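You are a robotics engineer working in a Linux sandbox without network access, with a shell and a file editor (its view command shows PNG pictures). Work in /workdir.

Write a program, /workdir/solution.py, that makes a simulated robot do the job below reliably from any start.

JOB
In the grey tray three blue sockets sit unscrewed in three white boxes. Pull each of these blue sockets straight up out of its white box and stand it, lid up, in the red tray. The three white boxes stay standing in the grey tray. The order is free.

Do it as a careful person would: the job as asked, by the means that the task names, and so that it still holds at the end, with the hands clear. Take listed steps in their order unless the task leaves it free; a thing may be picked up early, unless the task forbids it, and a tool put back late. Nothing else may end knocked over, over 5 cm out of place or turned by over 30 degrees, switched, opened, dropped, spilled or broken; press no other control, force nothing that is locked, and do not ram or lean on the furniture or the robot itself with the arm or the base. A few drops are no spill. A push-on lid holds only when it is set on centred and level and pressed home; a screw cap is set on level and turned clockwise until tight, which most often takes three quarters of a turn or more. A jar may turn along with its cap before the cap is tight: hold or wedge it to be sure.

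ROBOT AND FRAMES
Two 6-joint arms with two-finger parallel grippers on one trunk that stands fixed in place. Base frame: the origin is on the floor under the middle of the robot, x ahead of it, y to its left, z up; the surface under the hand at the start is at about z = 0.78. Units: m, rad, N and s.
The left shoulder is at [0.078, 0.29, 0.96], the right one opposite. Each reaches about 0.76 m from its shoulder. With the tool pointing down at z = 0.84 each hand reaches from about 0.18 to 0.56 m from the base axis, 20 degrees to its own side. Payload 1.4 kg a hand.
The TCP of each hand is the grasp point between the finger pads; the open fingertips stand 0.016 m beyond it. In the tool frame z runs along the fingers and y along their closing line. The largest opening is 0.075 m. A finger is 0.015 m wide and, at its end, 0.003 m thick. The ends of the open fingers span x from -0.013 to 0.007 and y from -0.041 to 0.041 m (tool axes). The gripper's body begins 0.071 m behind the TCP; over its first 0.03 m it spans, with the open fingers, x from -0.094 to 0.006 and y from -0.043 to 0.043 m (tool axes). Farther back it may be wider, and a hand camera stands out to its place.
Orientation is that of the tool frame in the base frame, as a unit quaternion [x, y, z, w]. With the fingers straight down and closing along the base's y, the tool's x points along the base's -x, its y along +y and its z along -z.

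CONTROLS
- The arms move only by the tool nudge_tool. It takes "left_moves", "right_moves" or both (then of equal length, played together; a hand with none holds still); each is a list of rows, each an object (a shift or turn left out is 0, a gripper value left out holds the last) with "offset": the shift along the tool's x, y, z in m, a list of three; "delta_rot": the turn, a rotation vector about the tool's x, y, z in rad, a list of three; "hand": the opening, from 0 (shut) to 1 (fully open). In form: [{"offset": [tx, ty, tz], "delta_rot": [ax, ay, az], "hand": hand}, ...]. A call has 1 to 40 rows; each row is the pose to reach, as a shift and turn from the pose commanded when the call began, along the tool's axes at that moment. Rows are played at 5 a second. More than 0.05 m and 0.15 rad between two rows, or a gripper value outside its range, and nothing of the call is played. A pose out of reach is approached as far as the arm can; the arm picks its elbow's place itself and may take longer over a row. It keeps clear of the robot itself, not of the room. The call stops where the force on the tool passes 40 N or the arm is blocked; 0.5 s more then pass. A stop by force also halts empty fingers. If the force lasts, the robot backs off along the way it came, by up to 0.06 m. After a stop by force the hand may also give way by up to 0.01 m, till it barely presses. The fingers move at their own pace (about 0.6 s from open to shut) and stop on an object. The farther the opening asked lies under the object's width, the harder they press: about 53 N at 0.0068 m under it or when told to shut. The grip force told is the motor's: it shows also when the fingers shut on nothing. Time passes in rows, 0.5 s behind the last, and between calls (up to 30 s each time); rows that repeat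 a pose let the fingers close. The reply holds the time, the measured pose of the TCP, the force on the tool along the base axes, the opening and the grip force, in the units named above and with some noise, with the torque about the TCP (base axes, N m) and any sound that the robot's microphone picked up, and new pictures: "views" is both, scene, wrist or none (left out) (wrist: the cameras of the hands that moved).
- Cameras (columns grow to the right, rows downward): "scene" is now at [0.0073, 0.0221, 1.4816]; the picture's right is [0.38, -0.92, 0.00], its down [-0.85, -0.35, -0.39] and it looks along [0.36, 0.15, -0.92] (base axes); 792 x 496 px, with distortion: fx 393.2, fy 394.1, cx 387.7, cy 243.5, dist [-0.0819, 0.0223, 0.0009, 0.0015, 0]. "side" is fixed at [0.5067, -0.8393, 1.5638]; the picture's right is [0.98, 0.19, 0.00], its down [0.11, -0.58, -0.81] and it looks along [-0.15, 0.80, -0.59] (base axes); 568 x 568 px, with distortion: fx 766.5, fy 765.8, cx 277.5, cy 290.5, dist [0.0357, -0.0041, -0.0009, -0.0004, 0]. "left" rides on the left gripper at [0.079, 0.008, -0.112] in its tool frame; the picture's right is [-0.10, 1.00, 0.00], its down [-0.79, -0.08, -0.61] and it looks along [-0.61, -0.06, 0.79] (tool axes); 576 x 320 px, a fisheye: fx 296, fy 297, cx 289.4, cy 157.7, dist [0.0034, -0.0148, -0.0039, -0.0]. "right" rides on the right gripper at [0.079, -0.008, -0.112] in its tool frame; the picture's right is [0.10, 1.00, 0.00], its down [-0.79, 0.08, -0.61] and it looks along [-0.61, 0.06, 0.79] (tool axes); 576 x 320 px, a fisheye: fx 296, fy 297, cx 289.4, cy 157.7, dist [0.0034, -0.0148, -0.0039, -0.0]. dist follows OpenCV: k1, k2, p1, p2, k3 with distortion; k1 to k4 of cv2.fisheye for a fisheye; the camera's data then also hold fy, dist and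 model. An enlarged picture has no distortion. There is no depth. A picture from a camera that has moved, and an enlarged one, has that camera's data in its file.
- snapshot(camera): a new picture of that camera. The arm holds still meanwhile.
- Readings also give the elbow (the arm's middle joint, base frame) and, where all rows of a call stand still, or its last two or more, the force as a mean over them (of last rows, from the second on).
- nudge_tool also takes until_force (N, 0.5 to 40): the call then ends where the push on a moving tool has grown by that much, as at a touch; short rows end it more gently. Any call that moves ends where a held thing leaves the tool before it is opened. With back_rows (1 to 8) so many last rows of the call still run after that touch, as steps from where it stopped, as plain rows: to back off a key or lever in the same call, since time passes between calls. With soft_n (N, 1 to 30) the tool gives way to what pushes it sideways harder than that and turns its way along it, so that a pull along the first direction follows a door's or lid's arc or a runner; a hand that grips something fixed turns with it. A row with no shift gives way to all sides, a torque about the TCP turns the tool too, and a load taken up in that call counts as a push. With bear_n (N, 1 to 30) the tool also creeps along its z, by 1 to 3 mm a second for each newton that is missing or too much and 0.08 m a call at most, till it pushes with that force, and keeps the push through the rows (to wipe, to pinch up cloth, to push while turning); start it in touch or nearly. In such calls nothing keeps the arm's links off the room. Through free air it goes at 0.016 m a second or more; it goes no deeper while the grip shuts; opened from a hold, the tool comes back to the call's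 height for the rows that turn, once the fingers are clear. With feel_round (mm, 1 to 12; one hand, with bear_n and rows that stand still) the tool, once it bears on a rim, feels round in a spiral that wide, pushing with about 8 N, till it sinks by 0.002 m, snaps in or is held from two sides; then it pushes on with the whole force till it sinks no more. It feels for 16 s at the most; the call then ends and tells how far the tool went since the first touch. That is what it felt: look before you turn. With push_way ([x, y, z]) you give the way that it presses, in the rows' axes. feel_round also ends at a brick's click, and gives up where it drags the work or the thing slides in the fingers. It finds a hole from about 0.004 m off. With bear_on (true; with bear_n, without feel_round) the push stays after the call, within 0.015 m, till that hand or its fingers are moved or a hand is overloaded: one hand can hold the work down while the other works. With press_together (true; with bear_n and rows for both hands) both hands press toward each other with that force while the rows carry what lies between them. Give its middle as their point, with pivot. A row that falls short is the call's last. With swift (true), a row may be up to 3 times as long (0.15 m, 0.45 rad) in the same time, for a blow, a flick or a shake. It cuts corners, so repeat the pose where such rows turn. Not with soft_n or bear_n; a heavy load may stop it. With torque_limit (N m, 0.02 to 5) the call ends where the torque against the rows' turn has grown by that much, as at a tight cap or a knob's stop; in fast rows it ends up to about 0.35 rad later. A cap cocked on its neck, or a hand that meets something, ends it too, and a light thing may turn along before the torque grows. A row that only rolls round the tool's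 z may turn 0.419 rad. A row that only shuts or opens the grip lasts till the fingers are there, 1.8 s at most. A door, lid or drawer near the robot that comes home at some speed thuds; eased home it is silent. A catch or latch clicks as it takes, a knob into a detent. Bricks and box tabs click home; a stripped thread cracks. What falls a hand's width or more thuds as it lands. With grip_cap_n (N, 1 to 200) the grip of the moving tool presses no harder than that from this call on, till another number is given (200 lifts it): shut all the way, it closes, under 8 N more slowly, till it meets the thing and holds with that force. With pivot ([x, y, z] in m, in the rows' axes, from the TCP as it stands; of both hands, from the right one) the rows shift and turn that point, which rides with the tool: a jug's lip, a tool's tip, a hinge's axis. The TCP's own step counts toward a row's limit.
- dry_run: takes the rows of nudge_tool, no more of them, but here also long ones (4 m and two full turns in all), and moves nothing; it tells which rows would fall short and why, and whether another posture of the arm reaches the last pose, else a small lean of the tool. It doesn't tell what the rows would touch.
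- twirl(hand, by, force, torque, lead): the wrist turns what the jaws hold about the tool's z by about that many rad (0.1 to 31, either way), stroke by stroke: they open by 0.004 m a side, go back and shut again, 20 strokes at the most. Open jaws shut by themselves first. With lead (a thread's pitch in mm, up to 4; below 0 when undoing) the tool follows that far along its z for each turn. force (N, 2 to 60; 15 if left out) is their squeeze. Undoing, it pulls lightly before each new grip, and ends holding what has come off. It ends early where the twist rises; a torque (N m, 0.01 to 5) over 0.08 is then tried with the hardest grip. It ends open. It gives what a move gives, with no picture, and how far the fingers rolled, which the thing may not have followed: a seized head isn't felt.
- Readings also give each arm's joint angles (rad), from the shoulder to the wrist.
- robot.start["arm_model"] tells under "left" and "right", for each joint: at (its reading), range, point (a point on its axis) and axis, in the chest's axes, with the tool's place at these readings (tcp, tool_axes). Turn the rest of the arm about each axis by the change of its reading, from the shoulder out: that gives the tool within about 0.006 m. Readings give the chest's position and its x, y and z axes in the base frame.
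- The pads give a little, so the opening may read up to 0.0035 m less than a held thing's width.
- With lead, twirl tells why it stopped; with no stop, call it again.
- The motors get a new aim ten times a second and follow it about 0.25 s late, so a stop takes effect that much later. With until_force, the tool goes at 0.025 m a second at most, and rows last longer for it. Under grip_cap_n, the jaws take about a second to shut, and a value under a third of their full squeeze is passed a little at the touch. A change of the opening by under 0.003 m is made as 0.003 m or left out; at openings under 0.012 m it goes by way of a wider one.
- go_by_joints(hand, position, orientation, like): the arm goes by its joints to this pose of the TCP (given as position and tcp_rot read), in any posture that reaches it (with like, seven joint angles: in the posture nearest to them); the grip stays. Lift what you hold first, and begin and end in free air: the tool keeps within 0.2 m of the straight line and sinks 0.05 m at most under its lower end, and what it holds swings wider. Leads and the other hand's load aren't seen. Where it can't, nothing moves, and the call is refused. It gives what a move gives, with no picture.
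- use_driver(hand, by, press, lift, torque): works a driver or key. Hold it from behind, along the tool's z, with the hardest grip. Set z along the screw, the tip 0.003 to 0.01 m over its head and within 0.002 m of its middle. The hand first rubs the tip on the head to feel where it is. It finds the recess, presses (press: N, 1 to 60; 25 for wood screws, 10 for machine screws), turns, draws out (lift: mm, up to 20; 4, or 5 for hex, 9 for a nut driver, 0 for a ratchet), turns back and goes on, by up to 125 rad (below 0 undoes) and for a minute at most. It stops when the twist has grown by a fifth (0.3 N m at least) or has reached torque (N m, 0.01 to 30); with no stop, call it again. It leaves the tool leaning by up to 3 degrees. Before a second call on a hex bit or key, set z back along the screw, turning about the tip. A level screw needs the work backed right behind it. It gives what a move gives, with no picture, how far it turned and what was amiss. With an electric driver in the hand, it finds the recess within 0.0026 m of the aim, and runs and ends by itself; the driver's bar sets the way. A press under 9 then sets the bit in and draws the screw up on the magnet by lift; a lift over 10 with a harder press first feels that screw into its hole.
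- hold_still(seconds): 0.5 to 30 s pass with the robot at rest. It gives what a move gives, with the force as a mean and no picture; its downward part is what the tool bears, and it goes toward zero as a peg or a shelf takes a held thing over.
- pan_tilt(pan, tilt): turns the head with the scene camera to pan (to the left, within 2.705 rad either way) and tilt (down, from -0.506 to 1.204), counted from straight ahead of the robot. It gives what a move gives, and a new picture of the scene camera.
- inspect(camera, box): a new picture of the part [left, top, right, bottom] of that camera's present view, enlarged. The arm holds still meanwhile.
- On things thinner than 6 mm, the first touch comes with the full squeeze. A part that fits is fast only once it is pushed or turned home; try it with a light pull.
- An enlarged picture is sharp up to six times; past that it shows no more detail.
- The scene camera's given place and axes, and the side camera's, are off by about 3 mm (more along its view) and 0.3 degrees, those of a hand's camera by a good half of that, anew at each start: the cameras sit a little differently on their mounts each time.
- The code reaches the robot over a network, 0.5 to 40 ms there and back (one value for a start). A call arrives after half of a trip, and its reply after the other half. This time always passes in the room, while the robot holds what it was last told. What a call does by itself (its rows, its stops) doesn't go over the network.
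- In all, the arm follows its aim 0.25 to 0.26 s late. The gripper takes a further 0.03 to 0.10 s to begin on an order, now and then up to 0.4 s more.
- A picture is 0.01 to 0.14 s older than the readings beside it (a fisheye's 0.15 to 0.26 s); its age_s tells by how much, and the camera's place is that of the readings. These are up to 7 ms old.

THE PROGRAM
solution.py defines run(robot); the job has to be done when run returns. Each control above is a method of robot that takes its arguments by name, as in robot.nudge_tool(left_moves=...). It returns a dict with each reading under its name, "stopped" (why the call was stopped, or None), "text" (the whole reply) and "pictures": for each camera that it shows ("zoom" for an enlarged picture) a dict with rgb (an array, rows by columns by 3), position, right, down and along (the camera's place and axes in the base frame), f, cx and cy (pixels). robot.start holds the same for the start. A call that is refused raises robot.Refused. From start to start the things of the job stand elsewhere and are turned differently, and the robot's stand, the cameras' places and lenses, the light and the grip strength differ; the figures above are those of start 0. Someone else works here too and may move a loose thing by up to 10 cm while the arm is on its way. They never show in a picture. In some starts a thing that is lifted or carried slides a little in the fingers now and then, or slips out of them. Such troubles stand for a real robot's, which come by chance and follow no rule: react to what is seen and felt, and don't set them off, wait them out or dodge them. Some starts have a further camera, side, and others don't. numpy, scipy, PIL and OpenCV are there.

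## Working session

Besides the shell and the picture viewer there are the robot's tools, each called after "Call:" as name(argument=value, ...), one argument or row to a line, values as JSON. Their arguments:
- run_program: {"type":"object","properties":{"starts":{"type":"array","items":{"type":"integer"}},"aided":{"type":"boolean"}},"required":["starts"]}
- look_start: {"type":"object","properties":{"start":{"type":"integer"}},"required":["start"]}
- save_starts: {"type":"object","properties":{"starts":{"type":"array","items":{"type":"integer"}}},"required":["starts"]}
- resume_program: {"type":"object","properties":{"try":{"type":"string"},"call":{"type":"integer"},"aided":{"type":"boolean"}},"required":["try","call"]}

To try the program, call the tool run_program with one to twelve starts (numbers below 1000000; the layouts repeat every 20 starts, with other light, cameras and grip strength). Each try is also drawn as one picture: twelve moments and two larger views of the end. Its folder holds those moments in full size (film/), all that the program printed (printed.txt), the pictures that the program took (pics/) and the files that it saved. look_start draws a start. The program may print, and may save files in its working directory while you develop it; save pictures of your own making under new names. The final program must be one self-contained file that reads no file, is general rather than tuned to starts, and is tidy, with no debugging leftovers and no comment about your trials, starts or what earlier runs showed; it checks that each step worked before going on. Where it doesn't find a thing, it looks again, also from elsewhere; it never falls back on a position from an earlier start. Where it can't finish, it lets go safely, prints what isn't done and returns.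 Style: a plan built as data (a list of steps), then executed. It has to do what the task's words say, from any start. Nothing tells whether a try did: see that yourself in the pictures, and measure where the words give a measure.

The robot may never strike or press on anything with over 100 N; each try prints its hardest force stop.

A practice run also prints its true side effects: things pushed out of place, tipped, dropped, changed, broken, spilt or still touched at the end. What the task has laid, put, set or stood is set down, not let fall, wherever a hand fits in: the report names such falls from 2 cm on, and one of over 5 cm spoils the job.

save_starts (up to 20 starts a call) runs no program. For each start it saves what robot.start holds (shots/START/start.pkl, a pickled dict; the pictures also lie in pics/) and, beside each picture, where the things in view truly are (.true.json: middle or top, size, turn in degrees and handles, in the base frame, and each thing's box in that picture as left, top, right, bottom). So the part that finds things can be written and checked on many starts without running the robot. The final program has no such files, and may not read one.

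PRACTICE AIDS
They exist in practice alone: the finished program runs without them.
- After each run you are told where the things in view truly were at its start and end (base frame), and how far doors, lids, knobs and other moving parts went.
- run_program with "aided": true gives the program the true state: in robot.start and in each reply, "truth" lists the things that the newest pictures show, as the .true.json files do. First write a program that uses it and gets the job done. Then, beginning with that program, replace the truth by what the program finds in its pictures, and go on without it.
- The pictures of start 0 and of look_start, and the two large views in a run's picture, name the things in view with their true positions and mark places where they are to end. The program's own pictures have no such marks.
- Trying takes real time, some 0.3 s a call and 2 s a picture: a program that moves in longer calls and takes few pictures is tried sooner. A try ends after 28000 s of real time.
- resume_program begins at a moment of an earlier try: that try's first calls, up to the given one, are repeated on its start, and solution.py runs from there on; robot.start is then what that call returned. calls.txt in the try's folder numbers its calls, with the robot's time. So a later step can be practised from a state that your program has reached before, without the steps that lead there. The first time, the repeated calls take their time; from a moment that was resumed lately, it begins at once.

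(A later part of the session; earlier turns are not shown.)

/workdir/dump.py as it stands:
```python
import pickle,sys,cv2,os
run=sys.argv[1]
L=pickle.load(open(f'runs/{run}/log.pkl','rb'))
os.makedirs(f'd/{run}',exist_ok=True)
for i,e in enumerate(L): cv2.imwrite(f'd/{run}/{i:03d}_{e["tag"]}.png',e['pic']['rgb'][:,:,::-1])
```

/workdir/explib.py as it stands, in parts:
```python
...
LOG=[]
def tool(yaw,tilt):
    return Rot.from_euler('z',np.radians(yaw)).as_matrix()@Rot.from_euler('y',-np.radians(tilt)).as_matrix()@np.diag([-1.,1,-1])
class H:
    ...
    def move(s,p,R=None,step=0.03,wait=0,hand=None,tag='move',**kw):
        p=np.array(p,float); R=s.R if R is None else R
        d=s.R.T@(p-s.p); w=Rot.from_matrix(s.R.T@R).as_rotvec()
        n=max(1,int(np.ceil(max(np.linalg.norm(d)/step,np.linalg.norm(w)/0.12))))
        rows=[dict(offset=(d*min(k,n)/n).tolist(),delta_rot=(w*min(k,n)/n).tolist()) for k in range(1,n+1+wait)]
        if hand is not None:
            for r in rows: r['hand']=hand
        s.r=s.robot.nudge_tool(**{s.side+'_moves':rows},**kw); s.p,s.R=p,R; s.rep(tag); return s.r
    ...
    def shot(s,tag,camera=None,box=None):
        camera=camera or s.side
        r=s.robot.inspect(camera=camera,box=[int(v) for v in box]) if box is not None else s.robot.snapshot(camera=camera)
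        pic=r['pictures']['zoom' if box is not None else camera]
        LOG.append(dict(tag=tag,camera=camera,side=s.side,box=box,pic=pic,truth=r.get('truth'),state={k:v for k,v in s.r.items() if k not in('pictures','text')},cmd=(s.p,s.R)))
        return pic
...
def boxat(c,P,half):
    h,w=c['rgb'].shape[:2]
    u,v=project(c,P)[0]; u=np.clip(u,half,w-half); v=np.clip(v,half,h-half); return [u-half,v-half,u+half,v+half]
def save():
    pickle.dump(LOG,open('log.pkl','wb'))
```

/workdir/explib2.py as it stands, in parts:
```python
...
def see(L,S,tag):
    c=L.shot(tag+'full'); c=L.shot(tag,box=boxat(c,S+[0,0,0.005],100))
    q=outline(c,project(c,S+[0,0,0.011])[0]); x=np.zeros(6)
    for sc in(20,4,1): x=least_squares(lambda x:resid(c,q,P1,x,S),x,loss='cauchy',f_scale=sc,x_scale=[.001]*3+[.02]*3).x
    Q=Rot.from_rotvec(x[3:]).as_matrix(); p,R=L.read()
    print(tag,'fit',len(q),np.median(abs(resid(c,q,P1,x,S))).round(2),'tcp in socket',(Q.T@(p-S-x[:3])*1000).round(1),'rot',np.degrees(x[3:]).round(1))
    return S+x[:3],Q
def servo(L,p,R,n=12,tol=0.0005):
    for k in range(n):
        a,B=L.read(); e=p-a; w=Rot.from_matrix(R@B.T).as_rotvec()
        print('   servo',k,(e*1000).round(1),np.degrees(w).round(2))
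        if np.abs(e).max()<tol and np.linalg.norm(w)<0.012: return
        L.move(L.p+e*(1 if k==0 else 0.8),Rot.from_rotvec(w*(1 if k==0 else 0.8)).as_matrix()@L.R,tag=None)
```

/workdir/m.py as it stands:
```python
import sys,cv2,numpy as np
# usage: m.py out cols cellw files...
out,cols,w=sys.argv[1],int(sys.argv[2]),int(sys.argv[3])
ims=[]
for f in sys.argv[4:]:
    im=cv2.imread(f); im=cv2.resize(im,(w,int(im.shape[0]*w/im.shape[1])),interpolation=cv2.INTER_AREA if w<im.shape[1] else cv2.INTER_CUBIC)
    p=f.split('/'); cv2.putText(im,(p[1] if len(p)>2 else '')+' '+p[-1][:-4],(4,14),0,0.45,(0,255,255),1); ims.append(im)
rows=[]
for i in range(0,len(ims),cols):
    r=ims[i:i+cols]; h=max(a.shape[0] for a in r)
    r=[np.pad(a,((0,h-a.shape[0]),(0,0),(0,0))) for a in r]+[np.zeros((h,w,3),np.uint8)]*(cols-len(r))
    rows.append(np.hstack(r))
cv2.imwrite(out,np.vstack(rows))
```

```bash
cd /workdir; cut -c1-260 runs/005_start0/printed.txt | grep -v -e '^right' -e '^chest' -e '^head' -e elbow -e joint; python3 dump.py 005_start0; python3 m.py pics/a.png 5 380 d/005_start0/*lid{d,e,s0,s1,s2,s4,h1,s5,s61,s63}.png d/005_start0/*flange{d,e,s0,s1,s2,s4,h1,s5,s61,s63}.png
```

```text
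move t 2.2 err mm [ 3.   0.2 -0.1] deg [-0.46 -0.23 -0.  ] F [0.3, 1.1, 0.4] open 0.075 0.0 None []
move t 4.5 err mm [-1.2  1.9  3.9] deg [-0.25 -0.01  0.07] F [-5.4, 4.6, -1.4] open 0.075 0.1 None []
lida fit 262 0.09 tcp in socket [-0.  12.6 69.7] rot [-2.6 -2.2  5.1]
   servo 0 [ -3.4 -14.6 -34.4] [-2.31 -2.13  5.06]
   servo 1 [-2.1  0.8  2.4] [ 0.09 -0.1   0.5 ]
   servo 2 [ 0.4 -0.7  3. ] [-0.54 -0.37 -0.33]
lidb fit 278 0.09 tcp in socket [-3.6 -1.6 29.3] rot [-2.9 -2.4  5.2]
   servo 0 [ -2.1   0.8 -10.1] [-0.69 -0.38 -0.22]
   servo 1 [ 0.9 -0.4  1.8] [-0.14 -0.1  -0.11]
   servo 2 [ 0.5 -0.7  2.4] [-0.14 -0.1  -0.11]
   servo 3 [ 0.1 -1.1  0.6] [-0.23 -0.11 -0.24]
   servo 4 [-1.   1.5 -1.7] [ 0.29  0.26 -0.02]
   servo 5 [ 0.2  0.6 -1.7] [ 0.17 -0.08  0.08]
   servo 6 [ 0.1  0.5 -1.7] [0.14 0.03 0.19]
   servo 7 [-0.5  0.8 -0.8] [0.24 0.15 0.21]
   servo 8 [-0.5  0.7 -0.8] [0.02 0.14 0.16]
   servo 9 [ 0.4 -0.3  0.6] [-0.18  0.12 -0.  ]
   servo 10 [ 0.3 -0.7  0.7] [-0.06 -0.1   0.03]
   servo 11 [ 1.3 -0.6  0.7] [-0.05 -0.23  0.04]
lidc fit 286 0.1 tcp in socket [-6.8 -1.3 19.8] rot [-3.  -2.3  5.3]
   servo 0 [ 0.7  1.4 -0.6] [-0.12 -0.05  0.12]
   servo 1 [-0.3  1.8 -1.5] [-0.02  0.18  0.14]
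   servo 2 [-1.3  1.5 -1.3] [0.23 0.19 0.08]
   servo 3 [ 0.5 -0.1  2.1] [ 0.02 -0.15  0.04]
   servo 4 [ 0.4 -0.3  2. ] [ 0.02 -0.15  0.04]
   servo 5 [ 0.6 -0.1  1.9] [-0.07 -0.05 -0.1 ]
   servo 6 [ 1.6 -1.   1.9] [-0.17 -0.42 -0.11]
   servo 7 [ 1.3 -0.6  1.4] [-0.2 -0.3 -0. ]
   servo 8 [-1.   1.3 -2.3] [ 0.14  0.3  -0.06]
   servo 9 [-1.5  0.8 -2.2] [ 0.14  0.3  -0.06]
   servo 10 [-0.4 -0.1  0.2] [ 0.03  0.18 -0.08]
lidd fit 286 0.12 tcp in socket [-6.4 -0.9 18.5] rot [-3.  -2.4  5.4]
move t 28.4 err mm [-3.2  0.1 -6.4] deg [0.56 0.99 0.06] F [-0.6, 0.4, -0.1] open 0.049 16.0 None []
time: 28.4
left_position: [0.4801, 0.0349, 0.8499]
left_tcp_rot: [-0.05, 0.977, -0.015, 0.208]
left_wrist_force: [-0.6, 0.4, -0.1]
left_mean force: [0.27, -0.62, -0.48]
left_wrist_torque: [0.01, -0.02, 0.06]
left_opening: 0.049
left_grip_force: 16.0
lide fit 239 0.08 tcp in socket [-7.5  1.8 19. ] rot [-2.5 -2.2  5.6]
move t 30.0 err mm [ -3.8   1.  -12.4] deg [0.61 1.22 0.3 ] F [-0.6, -0.5, -2.7] open 0.049 16.2 None []
[('lidded socket', [0.486, 0.044, 0.831], 1, None), ('lidded socket', [0.566, -0.037, 0.819], 0, None), ('lidded socket', [0.566, 0.117, 0.819], 0, None), ('socket lid', [0.484, 0.044, 0.848], None, -0.0), ('socket box', [0.488, 0.04, 0.804], 0, None), ('socke
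move t 31.4 err mm [ -4.    0.8 -12.8] deg [0.64 1.22 0.19] F [1.3, 0.3, -1.8] open 0.049 15.8 None []
[('lidded socket', [0.485, 0.045, 0.849], 1, None), ('lidded socket', [0.566, -0.037, 0.819], 0, None), ('lidded socket', [0.566, 0.117, 0.819], 0, None), ('socket lid', [0.484, 0.044, 0.866], None, -0.0), ('socket box', [0.488, 0.04, 0.804], 0, None), ('socke
move t 32.8 err mm [ -3.7   0.1 -11.5] deg [0.64 1.22 0.19] F [-3.1, 2.2, -2.5] open 0.049 15.5 None []
[('lidded socket', [0.485, 0.045, 0.868], 1, None), ('lidded socket', [0.566, -0.037, 0.819], 0, None), ('lidded socket', [0.566, 0.117, 0.819], 0, None), ('socket lid', [0.483, 0.045, 0.885], None, -0.0), ('socket box', [0.488, 0.04, 0.804], 0, None), ('socke
move t 35.4 err mm [ 0.   0.5 -4.4] deg [ 0.27  0.96 -0.24] F [3.6, -2.9, 0.1] open 0.049 16.4 None []
move t 37.3 err mm [ 0.6 -0.6  3.9] deg [-0.43 -0.01 -0.02] F [0.3, 0.4, 1.3] open 0.049 16.3 None []
[('lidded socket', [0.357, 0.04, 0.825], 1, None), ('lidded socket', [0.566, -0.037, 0.819], 0, None), ('lidded socket', [0.566, 0.117, 0.819], 0, None), ('socket lid', [0.355, 0.04, 0.842], None, -0.0), ('socket box', [0.488, 0.04, 0.804], 0, None), ('socket 
move t 38.1 err mm [ 1.3 -1.   4.5] deg [-0.34  0.    0.11] F [1.1, -0.1, 1.8] open 0.049 15.8 None []
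[('lidded socket', [0.357, 0.04, 0.82], 1, None), ('lidded socket', [0.566, -0.037, 0.819], 0, None), ('lidded socket', [0.566, 0.117, 0.819], 0, None), ('socket lid', [0.355, 0.04, 0.837], None, -0.0), ('socket box', [0.488, 0.04, 0.804], 0, None), ('socket l
move t 38.9 err mm [ 1.3 -1.2  4.9] deg [-0.34  0.    0.11] F [0.3, 0.0, 2.7] open 0.049 15.7 None []
[('lidded socket', [0.357, 0.04, 0.814], 1, None), ('lidded socket', [0.566, -0.037, 0.819], 0, None), ('lidded socket', [0.566, 0.117, 0.819], 0, None), ('socket lid', [0.355, 0.04, 0.831], None, -0.0), ('socket box', [0.488, 0.04, 0.804], 0, None), ('socket 
move t 39.7 err mm [ 0.9 -0.9  4.6] deg [-0.45 -0.    0.09] F [-0.5, 1.1, 2.0] open 0.049 15.8 None []
[('lidded socket', [0.357, 0.04, 0.808], 1, None), ('lidded socket', [0.566, -0.037, 0.819], 0, None), ('lidded socket', [0.566, 0.117, 0.819], 0, None), ('socket lid', [0.355, 0.04, 0.825], None, -0.0), ('socket box', [0.488, 0.04, 0.804], 0, None), ('socket 
move t 41.3 err mm [ 0.8 -0.7  3.7] deg [-0.32 -0.    0.  ] F [-0.6, -0.1, 0.8] open 0.06 0.0 None []
move t 42.4 err mm [-0.7  1.7 -6.7] deg [0.56 0.99 0.06] F [2.8, -2.6, -2.1] open 0.06 0.1 None []
move t 43.4 err mm [-0.7  1.5 -6.6] deg [0.56 0.99 0.06] F [0.4, 0.6, -1.7] open 0.075 0.2 None []
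move t 45.7 err mm [-0.6 -0.3  4.9] deg [-0.08 -0.71  0.33] F [1.1, -0.2, -0.5] open 0.075 0.0 None []
flangea fit 263 0.08 tcp in socket [-1.   6.1 69.4] rot [-2.3 -2.4  4.9]
   servo 0 [ -4.   -7.9 -35. ] [-2.22 -1.66  4.51]
   servo 1 [ 1.4 -3.5 13.6] [-0.62 -1.9   0.55]
   servo 2 [0.2 0.6 1.2] [ 0.18 -0.2   0.37]
flangeb fit 261 0.08 tcp in socket [-4.8  0.5 32.2] rot [-2.7 -2.5  4.8]
   servo 0 [ -1.3  -1.4 -16.9] [-0.41 -0.3   0.07]
   servo 1 [-0.5 -0.  -3.5] [-0.04  0.33 -0.08]
   servo 2 [-0.1  0.2 -1.2] [ 0.09  0.44 -0.17]
   servo 3 [ 0.5  0.5 -0.9] [0.27 0.1  0.12]
   servo 4 [ 0.1 -0.5 -0.7] [ 0.01  0.32 -0.31]
   servo 5 [ 0.2 -0.  -3.1] [ 0.02  0.21 -0.31]
   servo 6 [ 0.1 -0.2 -2.8] [-0.03  0.08 -0.08]
   servo 7 [-0.6  0.2 -2.7] [-0.04  0.33 -0.08]
   servo 8 [-0.9  0.4 -1.8] [0.3  0.23 0.  ]
   servo 9 [-0.5  0.5 -0.4] [ 0.09 -0.14 -0.04]
   servo 10 [-0.6  0.9 -0.6] [ 0.06 -0.03  0.06]
   servo 11 [-0.9  0.6 -0.4] [ 0.08 -0.03 -0.05]
flangec fit 272 0.13 tcp in socket [-6.  -1.7 14.9] rot [-2.6 -2.3  5. ]
   servo 0 [-1.2  1.6  0.3] [0.17 0.08 0.24]
   servo 1 [-0.5  1.   1.6] [-0.05 -0.07  0.19]
   servo 2 [0.7 0.4 3.1] [-0.04 -0.29  0.19]
   servo 3 [ 1.2 -0.6  4.5] [-0.11 -0.41  0.05]
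   servo 4 [ 3.  -1.3  4.9] [-0.43 -0.79 -0.02]
   servo 5 [ 2.1 -0.3  3.8] [-0.36 -0.56  0.11]
   servo 6 [-0.8 -1.6 -0.5] [-0.16  0.05 -0.32]
   servo 7 [-0.5 -0.1 -0.1] [-0.19  0.06 -0.21]
flanged fit 274 0.12 tcp in socket [-7.9  0.1 13.5] rot [-2.7 -2.7  5. ]
move t 67.5 err mm [ -3.7   2.  -10. ] deg [0.64 1.31 0.1 ] F [3.6, -1.0, 0.4] open 0.0494 16.3 None []
time: 67.5
left_position: [0.558, 0.1086, 0.8453]
left_tcp_rot: [-0.048, 0.968, -0.011, 0.245]
left_wrist_force: [3.6, -1.0, 0.4]
left_mean force: [2.22, -0.88, -0.68]
left_wrist_torque: [0.0, 0.04, 0.01]
left_opening: 0.0494
left_grip_force: 16.3
flangee fit 176 0.09 tcp in socket [-8.   1.2 13.5] rot [-2.5 -2.7  5.5]
move t 69.5 err mm [ -4.7   2.2 -11.8] deg [0.63 1.56 0.09] F [-7.0, 3.3, -2.8] open 0.0494 16.3 None []
[('lidded socket', [0.357, 0.04, 0.801], 0, None), ('lidded socket', [0.566, -0.037, 0.819], 0, None), ('lidded socket', [0.564, 0.115, 0.836], 0, None), ('socket lid', [0.562, 0.115, 0.853], None, -0.0), ('socket box', [0.563, 0.115, 0.82], 0, None), ('socket
move t 71.5 err mm [ -4.2   2.  -10.8] deg [0.63 1.56 0.09] F [-1.3, 0.2, -1.0] open 0.0494 15.4 None []
[('lidded socket', [0.357, 0.04, 0.801], 0, None), ('lidded socket', [0.566, -0.037, 0.819], 0, None), ('lidded socket', [0.564, 0.116, 0.854], 0, None), ('socket lid', [0.562, 0.116, 0.871], None, -0.0), ('socket box', [0.562, 0.116, 0.839], 0, None), ('socke
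move t 73.0 err mm [ -3.3   1.8 -11.2] deg [0.49 1.56 0.18] F [-7.7, 2.8, -4.3] open 0.0494 16.1 None []
[('lidded socket', [0.357, 0.04, 0.801], 0, None), ('lidded socket', [0.566, -0.037, 0.819], 0, None), ('lidded socket', [0.564, 0.115, 0.873], 0, None), ('socket lid', [0.562, 0.115, 0.89], None, -0.0), ('socket box', [0.563, 0.115, 0.858], 0, None), ('socket
move t 77.0 err mm [-2.   1.9 -3.8] deg [0.33 0.94 0.03] F [0.8, 2.1, -2.0] open 0.0494 16.1 None []
move t 78.4 err mm [-0.2  1.3  1.2] deg [ 0.23 -0.12  0.14] F [-0.3, 1.3, 0.4] open 0.0494 16.2 None []
[('lidded socket', [0.356, 0.042, 0.801], 0, None), ('lidded socket', [0.566, -0.037, 0.819], 0, None), ('lidded socket', [0.355, 0.12, 0.827], 2, None), ('socket lid', [0.353, 0.12, 0.844], None, -0.0), ('socket box', [0.353, 0.12, 0.811], 3, None), ('socket 
move t 79.7 err mm [0.1 0.3 1.2] deg [ 0.16 -0.24 -0.  ] F [0.3, 1.9, 1.0] open 0.0494 16.3 None []
[('lidded socket', [0.356, 0.042, 0.801], 0, None), ('lidded socket', [0.566, -0.037, 0.819], 0, None), ('lidded socket', [0.355, 0.119, 0.821], 2, None), ('socket lid', [0.354, 0.119, 0.838], None, -0.0), ('socket box', [0.353, 0.119, 0.806], 3, None), ('sock
move t 80.9 err mm [ 3.5 -1.3  6.4] deg [-0.44 -0.74  0.09] F [-0.1, 0.8, 3.2] open 0.0494 15.9 None []
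[('lidded socket', [0.356, 0.042, 0.801], 0, None), ('lidded socket', [0.566, -0.037, 0.819], 0, None), ('lidded socket', [0.359, 0.117, 0.821], 1, None), ('socket lid', [0.357, 0.117, 0.837], None, -0.0), ('socket box', [0.357, 0.117, 0.805], 2, None), ('sock
move t 81.7 err mm [ 5.8 -2.8 11.3] deg [-0.8  -1.47  0.24] F [-1.5, 0.1, 5.6] open 0.0494 16.4 None []
[('lidded socket', [0.356, 0.042, 0.801], 0, None), ('lidded socket', [0.566, -0.037, 0.819], 0, None), ('lidded socket', [0.361, 0.115, 0.82], 1, None), ('socket lid', [0.36, 0.115, 0.836], None, -0.0), ('socket box', [0.36, 0.115, 0.804], 0, None), ('socket 
move t 83.3 err mm [1.7 0.1 2.5] deg [-0.11 -0.61  0.17] F [-1.6, 1.0, 0.9] open 0.0604 0.1 None []
move t 84.4 err mm [-1.6  2.4 -6.3] deg [0.68 0.48 0.13] F [2.1, -0.2, -2.4] open 0.0604 0.0 None []
move t 85.4 err mm [-1.7  2.4 -6.2] deg [0.67 0.73 0.12] F [1.4, 0.8, -1.6] open 0.075 0.1 None []
```

View /workdir/pics/a.png

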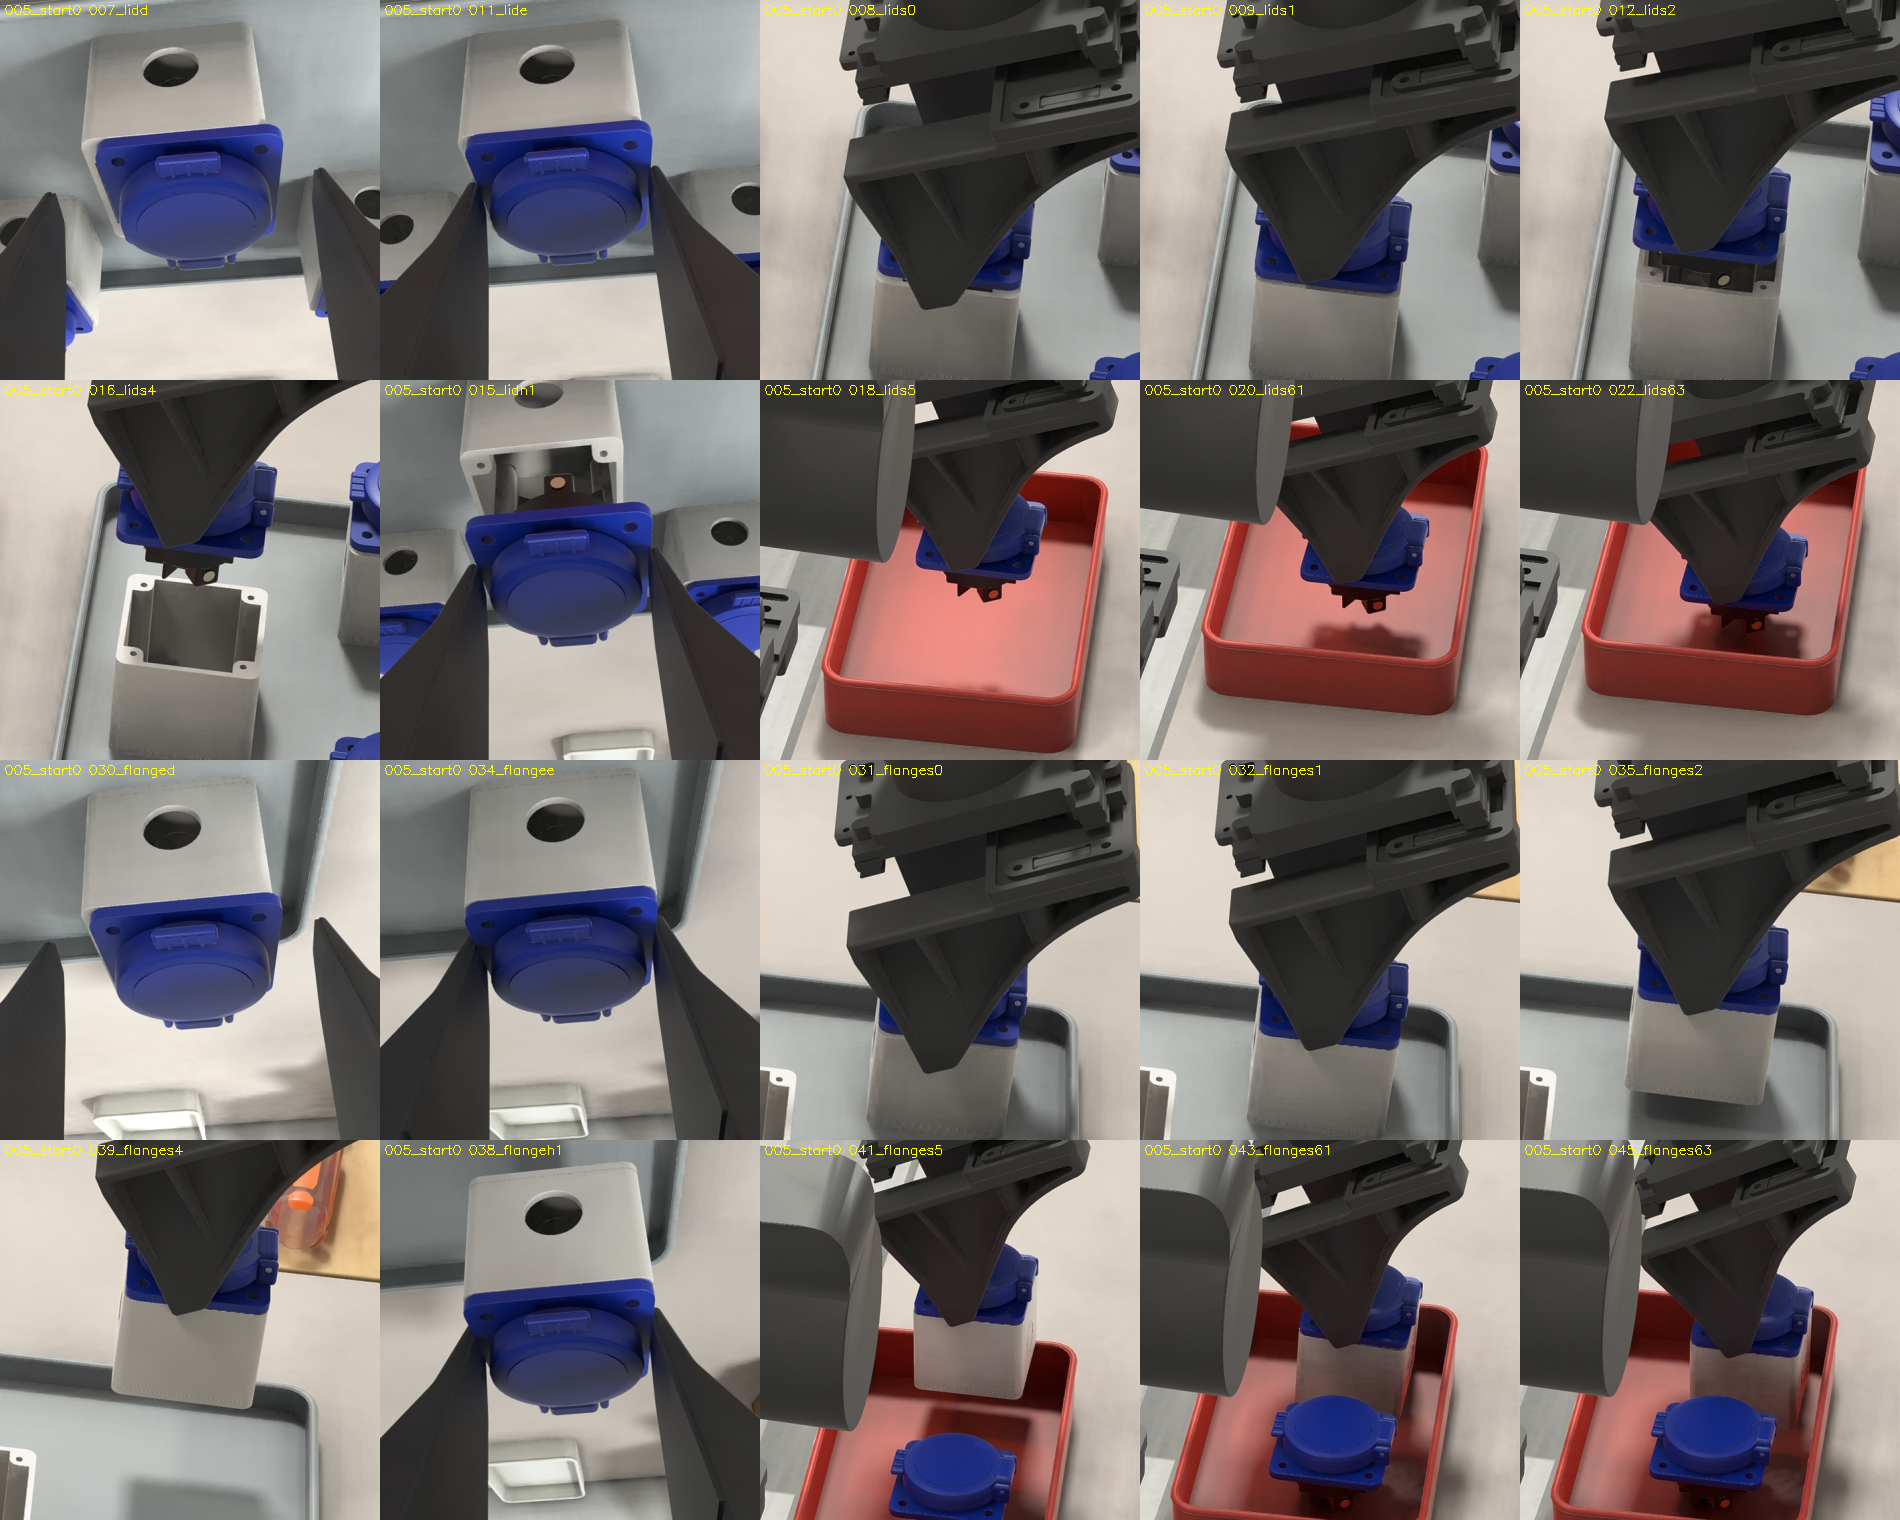

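```bash
cd /workdir; cat > exp.py <<'E'
def tr(): print('      ',[(t['name'][-6:],t['centre'],t.get('tilt'),t.get('now')) for t in LOG[-1]['truth'] if 'socket' in t['name'] and np.hypot(*(np.array(t['centre'][:2])-LOG[-1]['cmd'][0][:2]))<0.04])
def run(robot):
    L,Rr=H(robot,'left'),H(robot,'right')
    side=robot.start['pictures']['side']
    Rr.move([0.25,-0.3,0.98])
    for name,S0,h,tilt,to,cap in (('A',[0.488,0.044,0.825],0.0085,22,[0.335,0.035],20),('B',[0.565,0.117,0.825],0.011,26,[0.335,0.105],200)):
        S0=np.array(S0); G=tool(0,tilt); tip=G@np.array([0,0,0.016])
        L.move(S0+[0,0,0.07],G,wait=1)
        S,Q=see(L,S0+[0,-0.01,0.005],name+'a')
        servo(L,S+Q@([0,0,0.02]-tip),Q@G,n=2)
        S,Q=see(L,S,name+'b')
        servo(L,S+Q@([0.003,0,h]-tip),Q@G)
        S,Q=see(L,S,name+'d')
        sb=boxat(side,S0+[0,0,0.02],45)
        L.move(L.p,hand=0.0,wait=8,grip_cap_n=cap)
        L.shot(name+'s1',camera='side',box=sb); see(L,S,name+'e')
        for k in range(3):
            L.move(L.p+Q@[0,0,0.02],step=0.005); L.shot(name+f's{2+k}',camera='side',box=sb); L.shot(name+f'h{k}',box=[190,30,390,230]); tr()
        L.move([*to,0.88],step=0.03); L.shot(name+'s5',camera='side',box=boxat(side,[*to,0.84],55)); tr()
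        for k in range(5):
            L.move(L.p+[0,0,-0.04 if k==0 else -0.006],step=0.008); L.shot(name+f's6{k}',camera='side',box=boxat(side,[*to,0.82],55)); tr()
        L.shot(name+f'h5',box=[130,0,450,320])
        L.move(L.p,hand=0.8,wait=3); L.move(L.p+[0,0,0.08]); L.move(L.p,hand=1)
    save()
E
cat explib.py explib2.py exp.py > solution.py
```

```text
(no output)
```

Call:
run_program(
  starts=[0],
  aided=true,
)

```text
start 0: the program ran to its end; ended at 68 s after 100 calls; force stops 0; side effects: none; picture: runs/006_start0/film.png
truly, at the start (base frame, m): lidded socket middle [0.489, 0.044, 0.819], turned -90.0 degrees; red reject tray top [0.345, 0.067, 0.783], turned 93.0 degrees; lidded socket middle [0.566, -0.037, 0.819], turned -90.0 degrees; lidded socket middle [0.566, 0.117, 0.819], turned -90.0 degrees; red reject tray middle [0.345, 0.067, 0.795], turned 93.0 degrees; socket lid middle [0.487, 0.044, 0.836], turned to -0.0 degrees (shut 0.0, open 115.0); socket box middle [0.488, 0.04, 0.804], turned -90.0 degrees; socket lid middle [0.564, 0.117, 0.836], turned to -0.0 degrees (shut 0.0, open 115.0); socket box middle [0.565, 0.115, 0.804], turned -90.0 degrees; grey parts tray middle [0.53, 0.04, 0.787], turned -90.0 degrees; socket lid middle [0.564, -0.037, 0.836], turned to -0.0 degrees (shut 0.0, open 115.0); socket box middle [0.565, -0.035, 0.804], turned -90.0 degrees; cross-head screwdriver middle [0.62, 0.384, 0.792], turned -96.0 degrees
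truly, at the end (base frame, m): lidded socket middle [0.344, 0.05, 0.801], turned -92.0 degrees; red reject tray top [0.343, 0.075, 0.783], turned 94.0 degrees; lidded socket middle [0.566, -0.037, 0.819], turned -90.0 degrees; lidded socket middle [0.352, 0.113, 0.801], turned -92.0 degrees; socket lid middle [0.35, 0.113, 0.818], turned to -0.0 degrees (shut 0.0, open 115.0); socket lid middle [0.342, 0.05, 0.818], turned to -0.0 degrees (shut 0.0, open 115.0); red reject tray middle [0.343, 0.075, 0.795], turned 94.0 degrees; socket box middle [0.487, 0.041, 0.804], turned -90.0 degrees; grey parts tray middle [0.53, 0.04, 0.787], turned -90.0 degrees; socket box middle [0.563, 0.115, 0.804], turned -90.0 degrees; socket lid middle [0.564, -0.037, 0.836], turned to -0.0 degrees (shut 0.0, open 115.0); socket box middle [0.565, -0.035, 0.804], turned -90.0 degrees; cross-head screwdriver middle [0.62, 0.384, 0.792], turned -96.0 degrees; parts scale tare button middle [0.589, -0.37, 0.799], slid to -0.0 (shut 0.0, open 0.002); gasket carton front flap middle [0.728, 0.323, 0.858], turned to 8.0 degrees (shut -90.0, open 8.0)
truly, parts that move: socket lid turns from 0 (shut) to 115 (open) degrees: -0 at the start, -0 to -0 on the way, -0 at the end; socket lid turns from 0 (shut) to 115 (open) degrees: -0 at the start, -0 to -0 on the way, -0 at the end; socket lid turns from 0 (shut) to 115 (open) degrees: -0 at the start, -0 to -0 on the way, -0 at the end; parts scale tare button slides from 0 (shut) to 2 (open) mm: -0 at the start, -0 to -0 on the way, -0 at the end; gasket carton right flap turns from -90 (shut) to 0 (open) degrees: 0 at the start, 0 to 0 on the way, 0 at the end; gasket carton front flap turns from -90 (shut) to 8 (open) degrees: 8 at the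 start, 8 to 8 on the way, 8 at the end; socket lid turns from 0 (shut) to 115 (open) degrees: -0 at the start, -0 to -0 on the way, -0 at the end; socket lid turns from 0 (shut) to 115 (open) degrees: -0 at the start, -0 to -0 on the way, -0 at the end
0.04 -0.04]
Bd fit 260 0.08 tcp in socket [-4.2 -1.2 26.1] rot [-2.7 -2.5  4.9]
move t 51.9 err mm [0.6 0.3 3.6] deg [-0.26 -0.37  0.26] F [-4.4, 1.9, -0.7] open 0.043 53.2 None []
Be fit 228 0.12 tcp in socket [-5.   1.9 25.6] rot [-2.5 -2.7  4.9]
move t 53.7 err mm [-2.8  1.6 -9.2] deg [0.3  0.96 0.15] F [-0.1, 0.4, -2.0] open 0.043 53.2 None []
       [('socket', [0.561, 0.117, 0.825], 1, None), ('et lid', [0.559, 0.117, 0.842], None, -0.0), ('et box', [0.564, 0.115, 0.804], 0, None)]
move t 55.3 err mm [ -3.    1.9 -13.7] deg [0.47 1.44 0.31] F [0.4, -0.1, -2.7] open 0.043 53.0 None []
       [('socket', [0.559, 0.117, 0.841], 2, None), ('et lid', [0.558, 0.117, 0.858], None, -0.0), ('et box', [0.563, 0.115, 0.804], 0, None)]
move t 57.1 err mm [ -2.2   1.2 -12.2] deg [0.48 1.22 0.31] F [-6.8, 3.2, -3.4] open 0.043 53.5 None []
       [('socket', [0.56, 0.117, 0.863], 2, None), ('et lid', [0.558, 0.117, 0.88], None, -0.0), ('et box', [0.563, 0.115, 0.804], 0, None)]
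move t 59.3 err mm [-0.9  1.1 -2.7] deg [ 0.36  0.84 -0.07] F [4.4, -4.6, -0.1] open 0.043 53.0 None []
       [('socket', [0.341, 0.115, 0.841], 2, None), ('et lid', [0.339, 0.115, 0.858], None, -0.0)]
move t 61.1 err mm [ 0.5 -0.6  3.1] deg [-0.44 -0.02 -0.03] F [1.8, 0.1, 2.2] open 0.043 53.3 None []
       [('socket', [0.343, 0.114, 0.807], 0, None), ('et lid', [0.341, 0.113, 0.824], None, -0.0)]
move t 61.9 err mm [ 0.5 -0.3  3.4] deg [-0.55 -0.03 -0.05] F [0.1, 0.2, 1.9] open 0.043 52.7 None []
       [('socket', [0.343, 0.114, 0.801], 0, None), ('et lid', [0.341, 0.114, 0.818], None, -0.0)]
move t 62.7 err mm [ 3.5 -2.9  9. ] deg [-1.   -0.77 -0.04] F [-0.8, 0.8, 5.2] open 0.043 53.4 None []
       [('socket', [0.347, 0.111, 0.802], 1, None), ('et lid', [0.344, 0.111, 0.818], None, -0.0)]
move t 63.5 err mm [ 3.9 -3.2 14.5] deg [-0.99 -0.99 -0.03] F [-1.1, 1.5, 10.2] open 0.043 53.4 None []
       [('socket', [0.347, 0.111, 0.801], 1, None), ('et lid', [0.345, 0.111, 0.818], None, -0.0)]
move t 64.2 err mm [ 9.2 -6.1 20. ] deg [-1.65 -2.43  0.05] F [-2.0, 2.1, 11.4] open 0.043 52.6 None []
       [('socket', [0.353, 0.108, 0.801], 1, None), ('et lid', [0.351, 0.108, 0.818], None, -0.0)]
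move t 65.8 err mm [ 3.6 -1.6  4.7] deg [-0.3  -0.82  0.02] F [0.8, -0.8, 1.7] open 0.06 0.1 None []
move t 67.0 err mm [-1.7  3.2 -5.8] deg [0.82 0.5  0.05] F [0.3, 0.9, -2.0] open 0.06 0.2 None []
move t 67.9 err mm [-1.6  2.8 -5.7] deg [ 0.59  0.63 -0.01] F [-0.1, 0.1, -2.1] open 0.075 0.0 None []
```

```bash
cd /workdir; cut -c1-260 runs/006_start0/printed.txt | grep -v servo; python3 dump.py 006_start0; python3 m.py pics/a.png 5 380 d/006_start0/*A{d,e,s1,s2,s4,h1,s5,s61,s64,h5}.png d/006_start0/*B{d,e,s1,s2,s4,h1,s5,s61,s64,h5}.png
```

```text
move t 2.3 err mm [ 2.7  0.  -0.3] deg [-0.46 -0.23 -0.  ] F [4.7, 1.2, 2.5] open 0.075 0.0 None []
move t 4.6 err mm [-0.3  1.7  3.6] deg [-0.25 -0.26  0.07] F [2.7, -1.1, 0.6] open 0.075 0.1 None []
Aa fit 263 0.09 tcp in socket [ 0.4 12.6 68.9] rot [-2.7 -2.2  5.1]
Ab fit 284 0.09 tcp in socket [-2.4 -2.5 32.3] rot [-2.9 -2.3  5.2]
Ad fit 284 0.1 tcp in socket [-4.6 -1.5 24.6] rot [-2.9 -2.3  5.4]
move t 20.5 err mm [ 0.5 -0.8  2.9] deg [-0.23 -0.4  -0.04] F [-2.5, 0.1, 0.3] open 0.0433 15.7 None []
Ae fit 248 0.1 tcp in socket [-4.1  1.6 25.6] rot [-2.9 -2.4  5.5]
move t 22.4 err mm [ -3.5   1.8 -10.9] deg [0.74 1.07 0.03] F [-2.5, 2.9, -3.0] open 0.0433 15.3 None []
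       [('socket', [0.484, 0.044, 0.825], 2, None), ('et lid', [0.483, 0.044, 0.842], None, -0.0), ('et box', [0.487, 0.041, 0.804], 0, None)]
move t 24.0 err mm [ -3.    1.4 -12. ] deg [ 0.87  1.18 -0.06] F [1.9, -2.0, -3.6] open 0.0433 15.8 None []
       [('socket', [0.484, 0.045, 0.843], 2, None), ('et lid', [0.482, 0.045, 0.86], None, -0.0), ('et box', [0.487, 0.041, 0.804], 0, None)]
move t 25.6 err mm [ -2.7   1.1 -10.8] deg [0.73 1.18 0.03] F [-1.1, 0.4, -2.7] open 0.0433 15.8 None []
       [('socket', [0.484, 0.045, 0.865], 2, None), ('et lid', [0.482, 0.045, 0.882], None, -0.0), ('et box', [0.487, 0.041, 0.804], 0, None)]
move t 27.4 err mm [-1.7  1.1 -3.8] deg [ 0.56  1.05 -0.24] F [3.8, -4.1, 0.1] open 0.0433 16.2 None []
       [('socket', [0.34, 0.047, 0.84], 2, None), ('et lid', [0.338, 0.047, 0.857], None, -0.0)]
move t 29.2 err mm [ 0.8 -1.5  4. ] deg [-0.44 -0.05 -0.2 ] F [0.3, 0.2, 1.3] open 0.0433 16.8 None []
       [('socket', [0.343, 0.044, 0.809], 0, None), ('et lid', [0.341, 0.044, 0.826], None, -0.0)]
move t 29.9 err mm [ 0.5 -0.9  3.7] deg [-0.53 -0.06 -0.34] F [0.2, 0.9, 1.5] open 0.0433 15.7 None []
       [('socket', [0.342, 0.044, 0.802], 0, None), ('et lid', [0.34, 0.044, 0.819], None, -0.0)]
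move t 30.7 err mm [ 1.8 -2.4  8.4] deg [-0.69 -0.17 -0.14] F [0.1, -0.4, 4.0] open 0.0433 15.8 None []
       [('socket', [0.344, 0.043, 0.801], 0, None), ('et lid', [0.342, 0.043, 0.818], None, -0.0)]
move t 31.5 err mm [ 2.4 -2.4 14.1] deg [-0.79 -0.43 -0.15] F [-0.1, -1.5, 9.5] open 0.0433 16.2 None []
       [('socket', [0.344, 0.043, 0.801], 0, None), ('et lid', [0.342, 0.043, 0.818], None, -0.0)]
move t 32.3 err mm [ 2.9 -3.7 19.4] deg [-0.88 -0.9  -0.17] F [-0.9, 0.0, 12.0] open 0.0433 16.1 None []
       [('socket', [0.345, 0.042, 0.801], 0, None), ('et lid', [0.344, 0.042, 0.818], None, -0.0)]
move t 33.9 err mm [ 0.6 -0.9  2.4] deg [-0.27 -0.04  0.07] F [1.4, -0.6, 0.7] open 0.0603 0.1 None []
move t 35.0 err mm [-1.9  1.9 -6.8] deg [ 0.56  0.58 -0.12] F [-0.4, 0.2, -1.3] open 0.0603 0.2 None []
move t 35.9 err mm [-1.7  1.8 -6.7] deg [ 0.54  0.58 -0.  ] F [0.1, -0.7, -2.0] open 0.075 0.1 None []
move t 38.5 err mm [-1.2 -0.2  4.9] deg [-0.21 -0.71  0.42] F [-6.6, 3.2, -0.8] open 0.075 0.1 None []
Ba fit 264 0.09 tcp in socket [-1.5  6.6 69.8] rot [-2.4 -2.3  5. ]
Bb fit 261 0.09 tcp in socket [-3.5 -0.7 33. ] rot [-2.7 -2.5  4.9]
Bd fit 260 0.08 tcp in socket [-4.2 -1.2 26.1] rot [-2.7 -2.5  4.9]
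move t 51.9 err mm [0.6 0.3 3.6] deg [-0.26 -0.37  0.26] F [-4.4, 1.9, -0.7] open 0.043 53.2 None []
Be fit 228 0.12 tcp in socket [-5.   1.9 25.6] rot [-2.5 -2.7  4.9]
move t 53.7 err mm [-2.8  1.6 -9.2] deg [0.3  0.96 0.15] F [-0.1, 0.4, -2.0] open 0.043 53.2 None []
       [('socket', [0.561, 0.117, 0.825], 1, None), ('et lid', [0.559, 0.117, 0.842], None, -0.0), ('et box', [0.564, 0.115, 0.804], 0, None)]
move t 55.3 err mm [ -3.    1.9 -13.7] deg [0.47 1.44 0.31] F [0.4, -0.1, -2.7] open 0.043 53.0 None []
       [('socket', [0.559, 0.117, 0.841], 2, None), ('et lid', [0.558, 0.117, 0.858], None, -0.0), ('et box', [0.563, 0.115, 0.804], 0, None)]
move t 57.1 err mm [ -2.2   1.2 -12.2] deg [0.48 1.22 0.31] F [-6.8, 3.2, -3.4] open 0.043 53.5 None []
       [('socket', [0.56, 0.117, 0.863], 2, None), ('et lid', [0.558, 0.117, 0.88], None, -0.0), ('et box', [0.563, 0.115, 0.804], 0, None)]
move t 59.3 err mm [-0.9  1.1 -2.7] deg [ 0.36  0.84 -0.07] F [4.4, -4.6, -0.1] open 0.043 53.0 None []
       [('socket', [0.341, 0.115, 0.841], 2, None), ('et lid', [0.339, 0.115, 0.858], None, -0.0)]
move t 61.1 err mm [ 0.5 -0.6  3.1] deg [-0.44 -0.02 -0.03] F [1.8, 0.1, 2.2] open 0.043 53.3 None []
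       [('socket', [0.343, 0.114, 0.807], 0, None), ('et lid', [0.341, 0.113, 0.824], None, -0.0)]
move t 61.9 err mm [ 0.5 -0.3  3.4] deg [-0.55 -0.03 -0.05] F [0.1, 0.2, 1.9] open 0.043 52.7 None []
       [('socket', [0.343, 0.114, 0.801], 0, None), ('et lid', [0.341, 0.114, 0.818], None, -0.0)]
move t 62.7 err mm [ 3.5 -2.9  9. ] deg [-1.   -0.77 -0.04] F [-0.8, 0.8, 5.2] open 0.043 53.4 None []
       [('socket', [0.347, 0.111, 0.802], 1, None), ('et lid', [0.344, 0.111, 0.818], None, -0.0)]
move t 63.5 err mm [ 3.9 -3.2 14.5] deg [-0.99 -0.99 -0.03] F [-1.1, 1.5, 10.2] open 0.043 53.4 None []
       [('socket', [0.347, 0.111, 0.801], 1, None), ('et lid', [0.345, 0.111, 0.818], None, -0.0)]
move t 64.2 err mm [ 9.2 -6.1 20. ] deg [-1.65 -2.43  0.05] F [-2.0, 2.1, 11.4] open 0.043 52.6 None []
       [('socket', [0.353, 0.108, 0.801], 1, None), ('et lid', [0.351, 0.108, 0.818], None, -0.0)]
move t 65.8 err mm [ 3.6 -1.6  4.7] deg [-0.3  -0.82  0.02] F [0.8, -0.8, 1.7] open 0.06 0.1 None []
move t 67.0 err mm [-1.7  3.2 -5.8] deg [0.82 0.5  0.05] F [0.3, 0.9, -2.0] open 0.06 0.2 None []
move t 67.9 err mm [-1.6  2.8 -5.7] deg [ 0.59  0.63 -0.01] F [-0.1, 0.1, -2.1] open 0.075 0.0 None []
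```

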